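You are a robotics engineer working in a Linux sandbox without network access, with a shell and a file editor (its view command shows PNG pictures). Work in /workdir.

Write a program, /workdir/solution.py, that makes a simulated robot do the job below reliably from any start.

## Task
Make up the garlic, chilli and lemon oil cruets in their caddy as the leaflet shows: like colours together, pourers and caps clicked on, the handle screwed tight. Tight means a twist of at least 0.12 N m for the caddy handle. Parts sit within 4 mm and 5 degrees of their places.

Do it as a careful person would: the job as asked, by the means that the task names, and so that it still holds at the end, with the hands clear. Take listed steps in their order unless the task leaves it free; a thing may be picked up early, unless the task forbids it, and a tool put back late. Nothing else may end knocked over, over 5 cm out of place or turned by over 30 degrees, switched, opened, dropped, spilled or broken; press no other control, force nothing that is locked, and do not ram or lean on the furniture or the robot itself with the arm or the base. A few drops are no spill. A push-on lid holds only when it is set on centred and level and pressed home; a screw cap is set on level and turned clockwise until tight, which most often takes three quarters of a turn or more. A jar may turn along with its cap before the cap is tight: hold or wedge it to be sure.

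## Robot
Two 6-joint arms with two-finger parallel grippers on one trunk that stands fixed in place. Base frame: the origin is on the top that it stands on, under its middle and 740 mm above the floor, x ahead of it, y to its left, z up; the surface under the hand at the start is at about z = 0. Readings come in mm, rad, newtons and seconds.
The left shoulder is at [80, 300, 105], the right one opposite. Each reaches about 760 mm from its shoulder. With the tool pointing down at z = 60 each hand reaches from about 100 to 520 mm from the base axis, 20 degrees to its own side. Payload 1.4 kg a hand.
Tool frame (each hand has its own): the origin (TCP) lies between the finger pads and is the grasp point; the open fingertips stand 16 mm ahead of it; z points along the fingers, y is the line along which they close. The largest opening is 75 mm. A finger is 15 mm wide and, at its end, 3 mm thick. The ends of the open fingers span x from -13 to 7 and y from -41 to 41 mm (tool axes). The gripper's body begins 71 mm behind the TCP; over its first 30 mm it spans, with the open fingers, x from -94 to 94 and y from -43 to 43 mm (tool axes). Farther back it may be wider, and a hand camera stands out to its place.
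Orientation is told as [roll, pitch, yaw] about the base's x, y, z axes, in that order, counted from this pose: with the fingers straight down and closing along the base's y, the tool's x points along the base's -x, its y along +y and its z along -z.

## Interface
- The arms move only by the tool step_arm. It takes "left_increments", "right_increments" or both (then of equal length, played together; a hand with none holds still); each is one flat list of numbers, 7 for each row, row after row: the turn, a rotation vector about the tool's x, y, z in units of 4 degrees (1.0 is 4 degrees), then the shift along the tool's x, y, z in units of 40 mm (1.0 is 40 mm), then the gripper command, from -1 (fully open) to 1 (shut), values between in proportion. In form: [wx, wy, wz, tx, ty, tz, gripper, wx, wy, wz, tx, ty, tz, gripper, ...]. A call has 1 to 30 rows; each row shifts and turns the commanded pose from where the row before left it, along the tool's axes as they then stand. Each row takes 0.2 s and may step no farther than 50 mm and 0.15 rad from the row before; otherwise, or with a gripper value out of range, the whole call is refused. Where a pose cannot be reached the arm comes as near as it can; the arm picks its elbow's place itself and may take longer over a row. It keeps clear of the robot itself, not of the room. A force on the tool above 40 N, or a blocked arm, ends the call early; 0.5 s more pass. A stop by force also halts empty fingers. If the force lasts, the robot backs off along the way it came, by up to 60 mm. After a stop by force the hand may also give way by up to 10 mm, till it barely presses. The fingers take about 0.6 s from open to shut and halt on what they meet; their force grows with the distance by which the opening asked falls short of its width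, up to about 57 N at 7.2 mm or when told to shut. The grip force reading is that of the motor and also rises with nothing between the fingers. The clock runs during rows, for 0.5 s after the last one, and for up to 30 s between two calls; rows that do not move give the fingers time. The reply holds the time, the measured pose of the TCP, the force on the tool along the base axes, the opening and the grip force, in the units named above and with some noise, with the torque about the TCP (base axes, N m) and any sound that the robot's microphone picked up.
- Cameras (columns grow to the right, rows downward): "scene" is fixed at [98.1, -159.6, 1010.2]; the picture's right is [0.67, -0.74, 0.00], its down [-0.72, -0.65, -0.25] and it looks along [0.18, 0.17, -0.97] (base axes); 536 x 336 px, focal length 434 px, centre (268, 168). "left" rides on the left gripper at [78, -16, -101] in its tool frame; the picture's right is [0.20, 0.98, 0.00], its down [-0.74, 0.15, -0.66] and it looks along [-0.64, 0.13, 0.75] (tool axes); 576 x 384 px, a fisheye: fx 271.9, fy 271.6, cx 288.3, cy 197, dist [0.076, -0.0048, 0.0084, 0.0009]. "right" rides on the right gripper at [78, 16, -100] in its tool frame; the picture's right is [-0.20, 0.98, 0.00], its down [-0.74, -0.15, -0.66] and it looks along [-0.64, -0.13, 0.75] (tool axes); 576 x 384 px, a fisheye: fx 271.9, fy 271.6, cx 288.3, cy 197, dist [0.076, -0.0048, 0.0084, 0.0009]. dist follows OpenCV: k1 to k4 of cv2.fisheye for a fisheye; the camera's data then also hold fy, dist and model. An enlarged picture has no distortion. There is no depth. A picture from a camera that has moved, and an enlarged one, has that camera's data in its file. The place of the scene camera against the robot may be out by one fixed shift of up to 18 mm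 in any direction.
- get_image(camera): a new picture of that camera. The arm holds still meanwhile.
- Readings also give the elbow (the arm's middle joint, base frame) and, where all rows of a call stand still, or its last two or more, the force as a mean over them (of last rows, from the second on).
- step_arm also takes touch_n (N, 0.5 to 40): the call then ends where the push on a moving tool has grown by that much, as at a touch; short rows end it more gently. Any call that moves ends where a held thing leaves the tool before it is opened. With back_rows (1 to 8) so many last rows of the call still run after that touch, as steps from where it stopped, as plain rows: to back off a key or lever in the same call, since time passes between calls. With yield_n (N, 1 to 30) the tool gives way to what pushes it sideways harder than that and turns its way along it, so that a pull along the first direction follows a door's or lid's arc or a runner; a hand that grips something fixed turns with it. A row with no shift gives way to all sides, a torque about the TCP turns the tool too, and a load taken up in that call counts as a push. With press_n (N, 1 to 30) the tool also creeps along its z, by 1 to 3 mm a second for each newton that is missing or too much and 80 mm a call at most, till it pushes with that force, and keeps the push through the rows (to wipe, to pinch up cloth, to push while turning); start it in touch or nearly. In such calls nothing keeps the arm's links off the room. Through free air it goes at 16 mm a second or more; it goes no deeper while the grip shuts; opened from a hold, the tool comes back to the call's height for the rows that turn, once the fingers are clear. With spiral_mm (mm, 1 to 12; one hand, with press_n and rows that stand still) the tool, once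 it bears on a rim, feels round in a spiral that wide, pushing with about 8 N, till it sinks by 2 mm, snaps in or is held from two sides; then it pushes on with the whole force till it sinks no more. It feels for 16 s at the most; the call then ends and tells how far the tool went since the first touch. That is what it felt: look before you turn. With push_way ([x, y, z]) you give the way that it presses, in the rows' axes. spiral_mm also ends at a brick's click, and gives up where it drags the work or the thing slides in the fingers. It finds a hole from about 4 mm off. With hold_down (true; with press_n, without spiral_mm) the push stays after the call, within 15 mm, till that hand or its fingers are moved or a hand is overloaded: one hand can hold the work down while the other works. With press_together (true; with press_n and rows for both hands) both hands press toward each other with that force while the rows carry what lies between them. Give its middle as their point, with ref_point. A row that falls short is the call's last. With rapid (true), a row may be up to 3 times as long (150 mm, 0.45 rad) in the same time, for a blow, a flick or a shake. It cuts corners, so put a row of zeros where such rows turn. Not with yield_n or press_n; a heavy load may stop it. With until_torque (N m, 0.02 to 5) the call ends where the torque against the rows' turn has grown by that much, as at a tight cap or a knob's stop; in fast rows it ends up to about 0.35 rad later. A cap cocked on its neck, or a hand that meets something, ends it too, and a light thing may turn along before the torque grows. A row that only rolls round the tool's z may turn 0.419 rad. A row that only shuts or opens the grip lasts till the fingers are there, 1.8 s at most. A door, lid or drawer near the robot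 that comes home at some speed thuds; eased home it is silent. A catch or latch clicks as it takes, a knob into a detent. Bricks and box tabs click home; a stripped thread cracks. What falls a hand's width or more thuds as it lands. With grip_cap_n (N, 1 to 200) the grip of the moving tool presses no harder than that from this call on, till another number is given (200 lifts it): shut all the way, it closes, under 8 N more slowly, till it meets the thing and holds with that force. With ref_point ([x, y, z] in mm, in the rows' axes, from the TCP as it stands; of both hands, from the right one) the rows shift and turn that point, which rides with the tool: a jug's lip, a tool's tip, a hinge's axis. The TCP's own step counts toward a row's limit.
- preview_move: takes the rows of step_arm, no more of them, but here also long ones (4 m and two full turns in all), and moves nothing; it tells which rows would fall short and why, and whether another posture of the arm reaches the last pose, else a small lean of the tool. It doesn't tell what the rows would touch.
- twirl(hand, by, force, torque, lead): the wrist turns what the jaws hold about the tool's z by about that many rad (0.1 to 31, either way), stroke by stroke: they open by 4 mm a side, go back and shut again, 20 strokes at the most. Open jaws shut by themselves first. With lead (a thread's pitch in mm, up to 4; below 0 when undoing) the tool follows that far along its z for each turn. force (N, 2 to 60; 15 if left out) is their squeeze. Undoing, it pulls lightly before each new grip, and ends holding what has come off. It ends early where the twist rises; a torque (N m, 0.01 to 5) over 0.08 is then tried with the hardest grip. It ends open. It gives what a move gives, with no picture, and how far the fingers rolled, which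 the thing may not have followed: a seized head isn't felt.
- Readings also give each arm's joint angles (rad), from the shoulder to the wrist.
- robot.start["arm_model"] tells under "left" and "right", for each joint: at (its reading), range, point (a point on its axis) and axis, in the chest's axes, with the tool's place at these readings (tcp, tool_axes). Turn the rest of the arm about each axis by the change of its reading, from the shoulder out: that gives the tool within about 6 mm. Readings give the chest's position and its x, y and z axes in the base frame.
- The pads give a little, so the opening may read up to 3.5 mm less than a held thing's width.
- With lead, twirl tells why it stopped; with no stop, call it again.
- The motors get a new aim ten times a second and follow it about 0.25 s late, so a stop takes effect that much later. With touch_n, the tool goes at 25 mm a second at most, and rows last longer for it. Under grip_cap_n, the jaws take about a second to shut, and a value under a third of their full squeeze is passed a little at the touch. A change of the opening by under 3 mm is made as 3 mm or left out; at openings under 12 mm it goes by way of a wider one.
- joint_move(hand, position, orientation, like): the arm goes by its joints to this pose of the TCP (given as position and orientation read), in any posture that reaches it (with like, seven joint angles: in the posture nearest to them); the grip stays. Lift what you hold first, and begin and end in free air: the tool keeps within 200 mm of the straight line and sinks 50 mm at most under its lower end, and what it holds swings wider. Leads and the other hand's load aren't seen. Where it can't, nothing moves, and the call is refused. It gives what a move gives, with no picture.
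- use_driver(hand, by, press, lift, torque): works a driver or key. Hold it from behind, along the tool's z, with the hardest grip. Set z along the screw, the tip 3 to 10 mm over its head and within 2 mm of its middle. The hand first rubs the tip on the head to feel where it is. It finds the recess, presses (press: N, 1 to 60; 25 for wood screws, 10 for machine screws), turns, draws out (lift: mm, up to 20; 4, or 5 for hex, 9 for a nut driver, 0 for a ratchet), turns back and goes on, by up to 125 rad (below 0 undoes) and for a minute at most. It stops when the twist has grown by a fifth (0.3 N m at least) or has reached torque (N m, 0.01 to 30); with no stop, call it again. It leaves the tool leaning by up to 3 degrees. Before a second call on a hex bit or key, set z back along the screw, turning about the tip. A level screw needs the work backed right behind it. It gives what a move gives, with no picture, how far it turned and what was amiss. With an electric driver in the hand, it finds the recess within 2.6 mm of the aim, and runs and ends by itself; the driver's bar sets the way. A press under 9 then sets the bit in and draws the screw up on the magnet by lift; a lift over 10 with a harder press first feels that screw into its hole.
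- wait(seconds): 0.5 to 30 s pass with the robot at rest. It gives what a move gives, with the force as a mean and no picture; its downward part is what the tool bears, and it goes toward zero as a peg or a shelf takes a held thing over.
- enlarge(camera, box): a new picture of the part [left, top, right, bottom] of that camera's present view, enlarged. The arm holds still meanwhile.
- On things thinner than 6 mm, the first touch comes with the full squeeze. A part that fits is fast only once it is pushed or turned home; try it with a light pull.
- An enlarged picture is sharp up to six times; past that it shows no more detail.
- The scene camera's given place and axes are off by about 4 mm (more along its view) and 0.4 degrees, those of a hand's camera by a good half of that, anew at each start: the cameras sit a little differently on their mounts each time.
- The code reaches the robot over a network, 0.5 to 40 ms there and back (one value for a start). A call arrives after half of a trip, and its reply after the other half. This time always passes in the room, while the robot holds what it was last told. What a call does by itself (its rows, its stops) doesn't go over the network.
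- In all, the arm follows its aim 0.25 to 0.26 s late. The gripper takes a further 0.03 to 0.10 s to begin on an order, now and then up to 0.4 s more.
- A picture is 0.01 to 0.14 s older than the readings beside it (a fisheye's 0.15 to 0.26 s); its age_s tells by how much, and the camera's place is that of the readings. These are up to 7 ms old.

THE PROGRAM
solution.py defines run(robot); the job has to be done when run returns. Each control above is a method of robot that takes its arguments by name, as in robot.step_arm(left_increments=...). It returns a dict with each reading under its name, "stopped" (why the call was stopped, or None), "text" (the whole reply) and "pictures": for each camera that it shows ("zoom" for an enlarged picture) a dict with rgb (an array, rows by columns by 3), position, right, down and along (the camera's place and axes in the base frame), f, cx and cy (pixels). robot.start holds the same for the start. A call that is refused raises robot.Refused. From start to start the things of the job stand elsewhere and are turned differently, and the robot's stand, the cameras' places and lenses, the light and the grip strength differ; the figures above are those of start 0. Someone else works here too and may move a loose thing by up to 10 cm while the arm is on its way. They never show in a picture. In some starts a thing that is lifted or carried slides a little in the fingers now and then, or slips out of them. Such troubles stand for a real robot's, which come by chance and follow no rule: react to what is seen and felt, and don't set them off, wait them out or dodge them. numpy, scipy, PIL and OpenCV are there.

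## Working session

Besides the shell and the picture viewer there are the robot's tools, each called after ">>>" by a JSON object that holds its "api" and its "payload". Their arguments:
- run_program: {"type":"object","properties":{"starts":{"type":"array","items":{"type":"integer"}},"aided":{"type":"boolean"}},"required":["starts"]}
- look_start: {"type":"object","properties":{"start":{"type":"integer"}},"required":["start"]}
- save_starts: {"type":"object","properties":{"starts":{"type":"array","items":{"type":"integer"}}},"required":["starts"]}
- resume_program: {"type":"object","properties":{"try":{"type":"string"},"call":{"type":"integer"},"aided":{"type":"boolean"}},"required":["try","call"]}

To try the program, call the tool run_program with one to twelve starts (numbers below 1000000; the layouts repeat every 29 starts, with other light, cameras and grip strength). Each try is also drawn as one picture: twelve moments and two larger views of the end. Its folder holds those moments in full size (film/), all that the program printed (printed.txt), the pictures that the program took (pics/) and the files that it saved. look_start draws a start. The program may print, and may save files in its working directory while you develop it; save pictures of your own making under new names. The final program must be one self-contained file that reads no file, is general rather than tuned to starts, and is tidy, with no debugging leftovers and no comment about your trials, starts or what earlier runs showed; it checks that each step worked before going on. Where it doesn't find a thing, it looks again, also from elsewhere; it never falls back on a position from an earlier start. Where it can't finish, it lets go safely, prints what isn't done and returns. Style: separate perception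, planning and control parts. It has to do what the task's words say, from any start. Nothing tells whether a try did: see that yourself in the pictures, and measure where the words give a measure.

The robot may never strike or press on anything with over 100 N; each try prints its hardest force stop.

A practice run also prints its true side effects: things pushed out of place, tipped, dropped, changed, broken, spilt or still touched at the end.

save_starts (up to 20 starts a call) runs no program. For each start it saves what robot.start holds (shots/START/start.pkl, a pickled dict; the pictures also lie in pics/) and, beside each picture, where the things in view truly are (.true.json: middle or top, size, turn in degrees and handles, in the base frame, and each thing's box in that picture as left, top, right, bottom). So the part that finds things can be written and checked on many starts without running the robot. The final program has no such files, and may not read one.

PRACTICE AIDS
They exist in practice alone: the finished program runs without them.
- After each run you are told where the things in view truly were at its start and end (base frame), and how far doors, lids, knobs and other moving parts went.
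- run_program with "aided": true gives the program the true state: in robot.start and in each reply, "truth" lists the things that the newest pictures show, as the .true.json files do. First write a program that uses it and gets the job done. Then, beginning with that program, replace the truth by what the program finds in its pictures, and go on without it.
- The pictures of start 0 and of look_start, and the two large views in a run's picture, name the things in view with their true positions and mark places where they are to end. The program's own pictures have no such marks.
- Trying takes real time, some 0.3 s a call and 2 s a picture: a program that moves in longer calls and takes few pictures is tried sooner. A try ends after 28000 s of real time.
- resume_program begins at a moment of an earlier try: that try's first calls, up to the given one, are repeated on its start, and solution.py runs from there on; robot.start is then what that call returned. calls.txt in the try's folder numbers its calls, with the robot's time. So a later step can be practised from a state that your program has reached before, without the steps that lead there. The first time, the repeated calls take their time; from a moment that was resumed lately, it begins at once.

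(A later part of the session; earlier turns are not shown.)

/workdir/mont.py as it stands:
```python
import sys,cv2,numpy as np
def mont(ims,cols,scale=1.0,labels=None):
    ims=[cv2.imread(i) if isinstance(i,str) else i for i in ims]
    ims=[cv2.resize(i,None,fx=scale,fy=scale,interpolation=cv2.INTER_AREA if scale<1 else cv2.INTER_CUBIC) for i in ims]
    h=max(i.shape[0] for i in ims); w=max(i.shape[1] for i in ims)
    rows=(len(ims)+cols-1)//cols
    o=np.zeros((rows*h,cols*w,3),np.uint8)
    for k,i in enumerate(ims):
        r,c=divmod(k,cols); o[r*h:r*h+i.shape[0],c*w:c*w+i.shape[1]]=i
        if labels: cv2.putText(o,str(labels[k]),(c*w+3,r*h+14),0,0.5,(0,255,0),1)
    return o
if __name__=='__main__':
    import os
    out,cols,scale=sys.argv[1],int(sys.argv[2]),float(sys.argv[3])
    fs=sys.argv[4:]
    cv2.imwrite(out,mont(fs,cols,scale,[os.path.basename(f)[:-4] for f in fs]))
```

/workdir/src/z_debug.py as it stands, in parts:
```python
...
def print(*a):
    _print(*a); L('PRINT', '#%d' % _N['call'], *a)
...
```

>>> {"api": "run_program", "payload": {"starts": [277,279,282,283,287]}}

```text
start 277: the program ran to its end; ended at 1239 s after 705 calls; force stops 0; side effects: none; picture: runs/041_start277/film.png
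truly, at the start (base frame, mm): cruet caddy middle [228.0, 148.0, 15.0], turned 81.0 degrees; garlic oil cruet middle [216.0, 322.0, 62.0], turned -89.0 degrees; garlic infuser middle [340.0, -180.0, 54.0], turned -90.0 degrees; chilli oil cruet middle [328.0, 324.0, 62.0], turned -89.0 degrees; chilli infuser middle [340.0, -30.0, 54.0], turned -90.0 degrees; lemon oil cruet middle [236.0, 421.0, 62.0], turned -89.0 degrees; lemon infuser middle [340.0, -105.0, 54.0], turned -90.0 degrees; white pourer middle [262.0, -105.0, 33.0], turned -90.0 degrees; white spout cap middle [196.0, -35.0, 15.0], turned -90.0 degrees; red pourer middle [262.0, -183.0, 33.0], turned -90.0 degrees; red spout cap middle [196.0, -105.0, 15.0], turned -90.0 degrees; yellow pourer middle [262.0, -27.0, 33.0], turned -90.0 degrees; yellow spout cap middle [198.0, -241.0, 7.0], turned -92.0 degrees; caddy handle middle [341.0, 423.0, 114.0], turned -89.0 degrees; cruet tray middle [277.0, 372.0, 13.0], turned -89.0 degrees; leaflet middle [538.0, -121.0, 133.0], turned -86.0 degrees
truly, at the end (base frame, mm): cruet caddy middle [226.0, 147.0, 15.0], turned 78.0 degrees; garlic oil cruet middle [176.0, 158.0, 72.0], turned -144.0 degrees; garlic infuser middle [174.0, 157.0, 94.0], turned -26.0 degrees; chilli oil cruet middle [243.0, 97.0, 72.0], turned -116.0 degrees; chilli infuser middle [242.0, 96.0, 94.0], turned -89.0 degrees; lemon oil cruet middle [262.0, 185.0, 72.0], turned -146.0 degrees; lemon infuser middle [261.0, 185.0, 94.0], turned -59.0 degrees; white pourer middle [176.0, 158.0, 147.0], turned -59.0 degrees; white spout cap middle [176.0, 158.0, 171.0], turned -75.0 degrees; red pourer middle [243.0, 97.0, 147.0], turned -66.0 degrees; red spout cap middle [243.0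, 97.0, 171.0], turned -61.0 degrees; yellow pourer middle [262.0, 185.0, 147.0], turned -59.0 degrees; yellow spout cap middle [262.0, 185.0, 171.0], turned 54.0 degrees; caddy handle middle [226.0, 147.0, 124.0], turned -110.0 degrees; cruet tray middle [277.0, 371.0, 13.0], turned -89.0 degrees; basket middle [370.0, -605.0, 20.0], turned -90.0 degrees
Trying again: the red pourer is not where it was
Trying again: the white cap lies otherwise than it seemed

start 279: the program ran to its end; ended at 1157 s after 701 calls; force stops 0; side effects: none; picture: runs/041_start279/film.png
truly, at the start (base frame, mm): cruet caddy middle [269.0, 35.0, 15.0], turned -174.0 degrees; garlic oil cruet middle [293.0, 223.0, 62.0], turned -80.0 degrees; garlic infuser middle [390.0, -280.0, 54.0], turned -90.0 degrees; chilli oil cruet middle [404.0, 241.0, 62.0], turned -80.0 degrees; chilli infuser middle [390.0, -130.0, 54.0], turned -90.0 degrees; lemon oil cruet middle [299.0, 323.0, 62.0], turned -80.0 degrees; lemon infuser middle [390.0, -205.0, 54.0], turned -90.0 degrees; white pourer middle [312.0, -205.0, 33.0], turned -90.0 degrees; white spout cap middle [246.0, -135.0, 15.0], turned -90.0 degrees; red pourer middle [312.0, -283.0, 33.0], turned -90.0 degrees; red spout cap middle [246.0, -205.0, 15.0], turned -90.0 degrees; yellow pourer middle [312.0, -127.0, 33.0], turned -90.0 degrees; yellow spout cap middle [246.0, -275.0, 15.0], turned -90.0 degrees; caddy handle middle [402.0, 340.0, 114.0], turned -80.0 degrees; pourer tray middle [320.0, -205.0, 13.0], turned -90.0 degrees; leaflet middle [601.0, -182.0, 133.0], turned -87.0 degrees
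truly, at the end (base frame, mm): cruet caddy middle [267.0, 35.0, 15.0], turned -178.0 degrees; garlic oil cruet middle [269.0, -17.0, 72.0], turned -126.0 degrees; garlic infuser middle [270.0, -16.0, 94.0], turned -44.0 degrees; chilli oil cruet middle [311.0, 62.0, 72.0], turned -45.0 degrees; chilli infuser middle [311.0, 63.0, 94.0], turned -73.0 degrees; lemon oil cruet middle [222.0, 59.0, 72.0], turned -138.0 degrees; lemon infuser middle [222.0, 59.0, 94.0], turned -43.0 degrees; white pourer middle [269.0, -17.0, 147.0], turned -59.0 degrees; white spout cap middle [269.0, -17.0, 171.0], turned -89.0 degrees; red pourer middle [311.0, 62.0, 147.0], turned -12.0 degrees; red spout cap middle [311.0, 62.0, 171.0], turned -60.0 degrees; yellow pourer middle [222.0, 59.0, 147.0], turned -58.0 degrees; yellow spout cap middle [222.0, 59.0, 171.0], turned -1.0 degrees; caddy handle middle [267.0, 35.0, 124.0], turned -94.0 degrees; cruet tray middle [346.0, 280.0, 13.0], turned -80.0 degrees; pourer tray middle [320.0, -205.0, 13.0], turned -90.0 degrees
Trying again: the left arm did not get through: stopped in row 7 (left hand): the held thing left the tool; the commanded pose is now the measured one
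Trying again: the red cruet slipped out of the fingers

start 282: the program ran to its end; ended at 1198 s after 700 calls; force stops 0; side effects: none; picture: runs/041_start282/film.png
truly, at the start (base frame, mm): cruet caddy middle [275.0, 150.0, 15.0], turned 58.0 degrees; garlic oil cruet middle [258.0, 337.0, 62.0], turned -90.0 degrees; garlic infuser middle [390.0, -180.0, 54.0], turned -90.0 degrees; chilli oil cruet middle [370.0, 337.0, 62.0], turned -90.0 degrees; chilli infuser middle [390.0, -30.0, 54.0], turned -90.0 degrees; lemon oil cruet middle [280.0, 435.0, 62.0], turned -90.0 degrees; lemon infuser middle [390.0, -105.0, 54.0], turned -90.0 degrees; white pourer middle [312.0, -105.0, 33.0], turned -90.0 degrees; white spout cap middle [246.0, -35.0, 15.0], turned -90.0 degrees; red pourer middle [312.0, -183.0, 33.0], turned -90.0 degrees; red spout cap middle [246.0, -105.0, 15.0], turned -90.0 degrees; yellow pourer middle [312.0, -27.0, 33.0], turned -90.0 degrees; yellow spout cap middle [218.0, -183.0, 12.0], turned -42.0 degrees; caddy handle middle [385.0, 435.0, 114.0], turned -90.0 degrees; cruet tray middle [320.0, 385.0, 13.0], turned -90.0 degrees; leaflet middle [579.0, -150.0, 133.0], turned -97.0 degrees
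truly, at the end (base frame, mm): cruet caddy middle [274.0, 149.0, 15.0], turned 56.0 degrees; garlic oil cruet middle [231.0, 178.0, 72.0], turned -151.0 degrees; garlic infuser middle [231.0, 178.0, 94.0], turned -33.0 degrees; chilli oil cruet middle [270.0, 97.0, 72.0], turned -139.0 degrees; chilli infuser middle [270.0, 96.0, 94.0], turned -95.0 degrees; lemon oil cruet middle [320.0, 172.0, 72.0], turned -154.0 degrees; lemon infuser middle [320.0, 171.0, 94.0], turned -79.0 degrees; white pourer middle [231.0, 178.0, 147.0], turned -64.0 degrees; white spout cap middle [231.0, 178.0, 171.0], turned -62.0 degrees; red pourer middle [270.0, 97.0, 147.0], turned -64.0 degrees; red spout cap middle [270.0, 97.0, 171.0], turned -78.0 degrees; yellow pourer middle [320.0, 172.0, 147.0], turned -79.0 degrees; yellow spout cap middle [320.0, 172.0, 171.0], turned 123.0 degrees; caddy handle middle [274.0, 149.0, 124.0], turned -112.0 degrees; cruet tray middle [320.0, 385.0, 13.0], turned -90.0 degrees; dishcloth middle [114.0, -603.0, 13.0], its own corners [[255.0, -570.0, 1.0], [194.0, -715.0, 1.0], [-2.0, -598.0, 1.0], [50.0, -442.0, 1.0]], 41% lying open
Trying again: the yellow cap lies otherwise than it seemed

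start 283: the program ran to its end; ended at 1144 s after 675 calls; force stops 0; side effects: none; picture: runs/041_start283/film.png
truly, at the start (base frame, mm): cruet caddy middle [233.0, -155.0, 15.0], turned 177.0 degrees; garlic oil cruet middle [275.0, 25.0, 62.0], turned -80.0 degrees; garlic infuser middle [386.0, -494.0, 54.0], turned -90.0 degrees; chilli oil cruet middle [385.0, 44.0, 62.0], turned -80.0 degrees; chilli infuser middle [387.0, -344.0, 54.0], turned -90.0 degrees; lemon oil cruet middle [280.0, 125.0, 62.0], turned -80.0 degrees; lemon infuser middle [387.0, -419.0, 54.0], turned -90.0 degrees; white pourer middle [309.0, -418.0, 33.0], turned -90.0 degrees; white spout cap middle [243.0, -348.0, 15.0], turned -90.0 degrees; red pourer middle [308.0, -496.0, 33.0], turned -90.0 degrees; red spout cap middle [243.0, -418.0, 15.0], turned -90.0 degrees; yellow pourer middle [309.0, -340.0, 33.0], turned -90.0 degrees; yellow spout cap middle [219.0, -520.0, 11.0], turned 165.0 degrees; caddy handle middle [384.0, 143.0, 114.0], turned -80.0 degrees; cruet tray middle [328.0, 82.0, 13.0], turned -80.0 degrees; pourer tray middle [317.0, -418.0, 13.0], turned -90.0 degrees
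truly, at the end (base frame, mm): cruet caddy middle [229.0, -155.0, 15.0], turned 172.0 degrees; garlic oil cruet middle [222.0, -207.0, 72.0], turned -134.0 degrees; garlic infuser middle [222.0, -206.0, 94.0], turned -53.0 degrees; chilli oil cruet middle [278.0, -134.0, 72.0], turned -119.0 degrees; chilli infuser middle [277.0, -134.0, 94.0], turned -40.0 degrees; lemon oil cruet middle [187.0, -123.0, 72.0], turned -119.0 degrees; lemon infuser middle [188.0, -122.0, 94.0], turned -24.0 degrees; white pourer middle [222.0, -207.0, 147.0], turned -38.0 degrees; white spout cap middle [222.0, -207.0, 171.0], turned -23.0 degrees; red pourer middle [278.0, -134.0, 147.0], turned -9.0 degrees; red spout cap middle [278.0, -134.0, 171.0], turned -8.0 degrees; yellow pourer middle [187.0, -123.0, 147.0], turned -68.0 degrees; yellow spout cap middle [187.0, -123.0, 171.0], turned -156.0 degrees; caddy handle middle [229.0, -155.0, 124.0], turned -101.0 degrees; pourer tray middle [316.0, -418.0, 13.0], turned -90.0 degrees; leaflet middle [593.0, -365.0, 133.0], turned -84.0 degrees
Trying again: the right hand meets something
Trying again: the right hand meets something

start 287: the program ran to its end; ended at 1140 s after 702 calls; force stops 0; side effects: none; picture: runs/041_start287/film.png
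truly, at the start (base frame, mm): cruet caddy middle [192.0, 47.0, 15.0], turned 24.0 degrees; garlic oil cruet middle [204.0, 242.0, 62.0], turned -94.0 degrees; garlic infuser middle [340.0, -280.0, 54.0], turned -90.0 degrees; chilli oil cruet middle [316.0, 235.0, 62.0], turned -94.0 degrees; chilli infuser middle [340.0, -130.0, 54.0], turned -90.0 degrees; lemon oil cruet middle [232.0, 339.0, 62.0], turned -94.0 degrees; lemon infuser middle [340.0, -205.0, 54.0], turned -90.0 degrees; white pourer middle [262.0, -205.0, 33.0], turned -90.0 degrees; white spout cap middle [196.0, -135.0, 15.0], turned -90.0 degrees; red pourer middle [262.0, -283.0, 33.0], turned -90.0 degrees; red spout cap middle [196.0, -205.0, 15.0], turned -90.0 degrees; yellow pourer middle [262.0, -127.0, 33.0], turned -90.0 degrees; yellow spout cap middle [199.0, -359.0, 7.0], turned 85.0 degrees; caddy handle middle [337.0, 332.0, 114.0], turned -94.0 degrees; leaflet middle [534.0, -188.0, 133.0], turned -90.0 degrees; cruet tray middle [269.0, 286.0, 13.0], turned -94.0 degrees
truly, at the end (base frame, mm): cruet caddy middle [192.0, 47.0, 15.0], turned 23.0 degrees; garlic oil cruet middle [173.0, 95.0, 72.0], turned -175.0 degrees; garlic infuser middle [172.0, 95.0, 94.0], turned -22.0 degrees; chilli oil cruet middle [161.0, 5.0, 72.0], turned -143.0 degrees; chilli infuser middle [162.0, 6.0, 94.0], turned -54.0 degrees; lemon oil cruet middle [244.0, 41.0, 72.0], turned 169.0 degrees; lemon infuser middle [245.0, 41.0, 94.0], turned -38.0 degrees; white pourer middle [173.0, 95.0, 147.0], turned -35.0 degrees; white spout cap middle [173.0, 95.0, 171.0], turned -97.0 degrees; red pourer middle [161.0, 5.0, 147.0], turned -68.0 degrees; red spout cap middle [161.0, 5.0,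 171.0], turned -7.0 degrees; yellow pourer middle [244.0, 41.0, 147.0], turned -68.0 degrees; yellow spout cap middle [244.0, 41.0, 171.0], turned 46.0 degrees; caddy handle middle [192.0, 47.0, 124.0], turned -119.0 degrees; cruet tray middle [269.0, 286.0, 13.0], turned -94.0 degrees; pourer tray middle [270.0, -205.0, 13.0], turned -90.0 degrees
Trying again: the yellow cap lies otherwise than it seemed
```

```bash
cd /workdir; cmp solution.py solution_final_0807.txt && echo same; ls runs/041_start279; tail -n 45 runs/041_start279/calls.txt | head -5; python3 mont.py m.png 2 0.6 runs/041_start{277,279,282,283,287}/film.png; python3 -c "
from PIL import Image; print(Image.open('runs/041_start279/film.png').size, Image.open('m.png').size)"
```

```text
same
calls.txt
film
film.png
pics
printed.txt
solution.py
657 1068.4 s step_arm
658 1069.8 s step_arm
659 1070.8 s wait
660 1072.2 s step_arm
661 1078.7 s step_arm
(1280, 1000) (1536, 1800)
```

View /workdir/m.png

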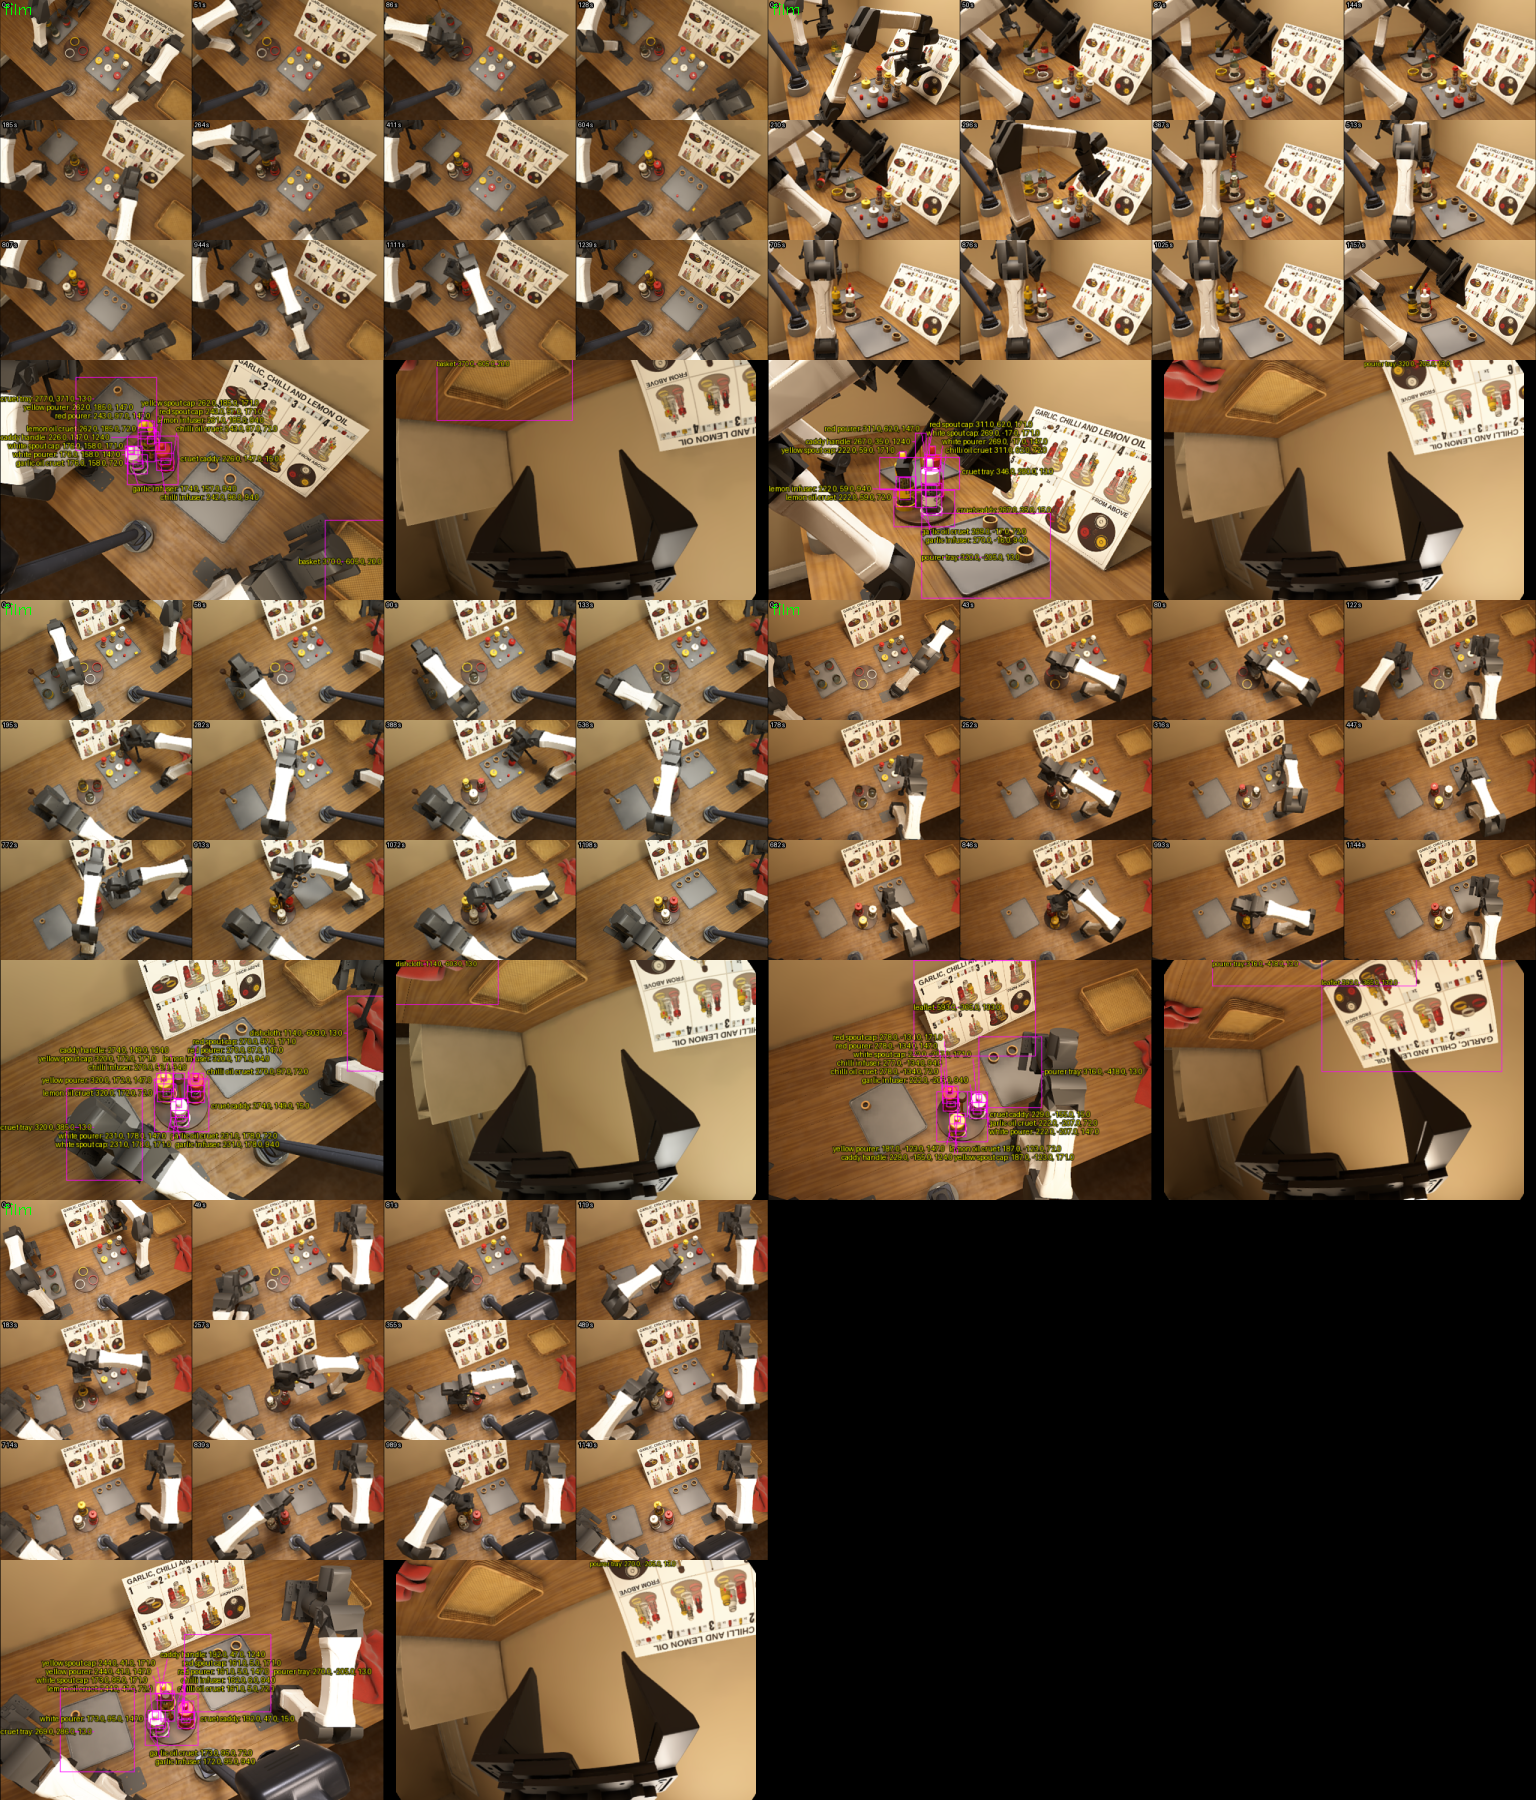

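```bash
cd /workdir && python3 - <<'E'
import numpy as np
R={277:((226,147,78),[(176,158),(243,97),(262,185)]),279:((267,35,-178),[(269,-17),(311,62),(222,59)]),282:((274,149,56),[(231,178),(270,97),(320,172)]),283:((229,-155,172),[(222,-207),(278,-134),(187,-123)]),287:((192,47,23),[(173,95),(161,5),(244,41)])}
for s,((x,y,t),c) in R.items():
    a=np.radians(t+90+120*np.arange(3)); print(s,np.hypot(*(np.array(c)-np.c_[x+52*np.cos(a),y+52*np.sin(a)]).T).round(1))
E
for r in 035_start243 035_start244 035_start245 035_start247 038_start281; do echo == $r; sort runs/$r/printed.txt | uniq -c | cut -c1-170 | head -8; done; cmp solution.py runs/041_start287/solution.py && echo "final = tested"
```

```text
277 [0.9 1.1 1.4]
279 [0.2 0.6 1. ]
282 [0.1 0.4 0.8]
283 [0.6 1.7 1. ]
287 [1.3 0.6 0.5]
== 035_start243
      1 Stopped, since the red cruet will not go to its place. Not done: red cruet, yellow cruet, white infuser, red infuser, yellow infuser, white pourer, red pourer, ye
      1 Trying again: the left arm did not get through: stopped in row 8 (left hand): the held thing left the tool; the commanded pose is now the measured one
     21 Trying again: the red cruet cannot be taken where it seems to be
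      1 Trying again: the red cruet slipped out of the fingers
      1 Trying again: the white cruet needs another grasp
      1 calls 189 pics 70 cpu 546 MB 598
== 035_start244
      1 Trying again: the red cap is not where it was
      1 Trying again: the yellow cap lies otherwise than it seemed
      1 calls 695 pics 150 cpu 149 MB 561
== 035_start245
      1 calls 694 pics 136 cpu 94 MB 505
== 035_start247
      1 Trying again: the white cap lies otherwise than it seemed
      1 Trying again: the white infuser is not where it was
      1 Trying again: the yellow cap lies otherwise than it seemed
      1 calls 721 pics 153 cpu 175 MB 551
== 038_start281
      1 Trying again: the white cap lies otherwise than it seemed
      1 Trying again: the yellow cap lies otherwise than it seemed
final = tested
```

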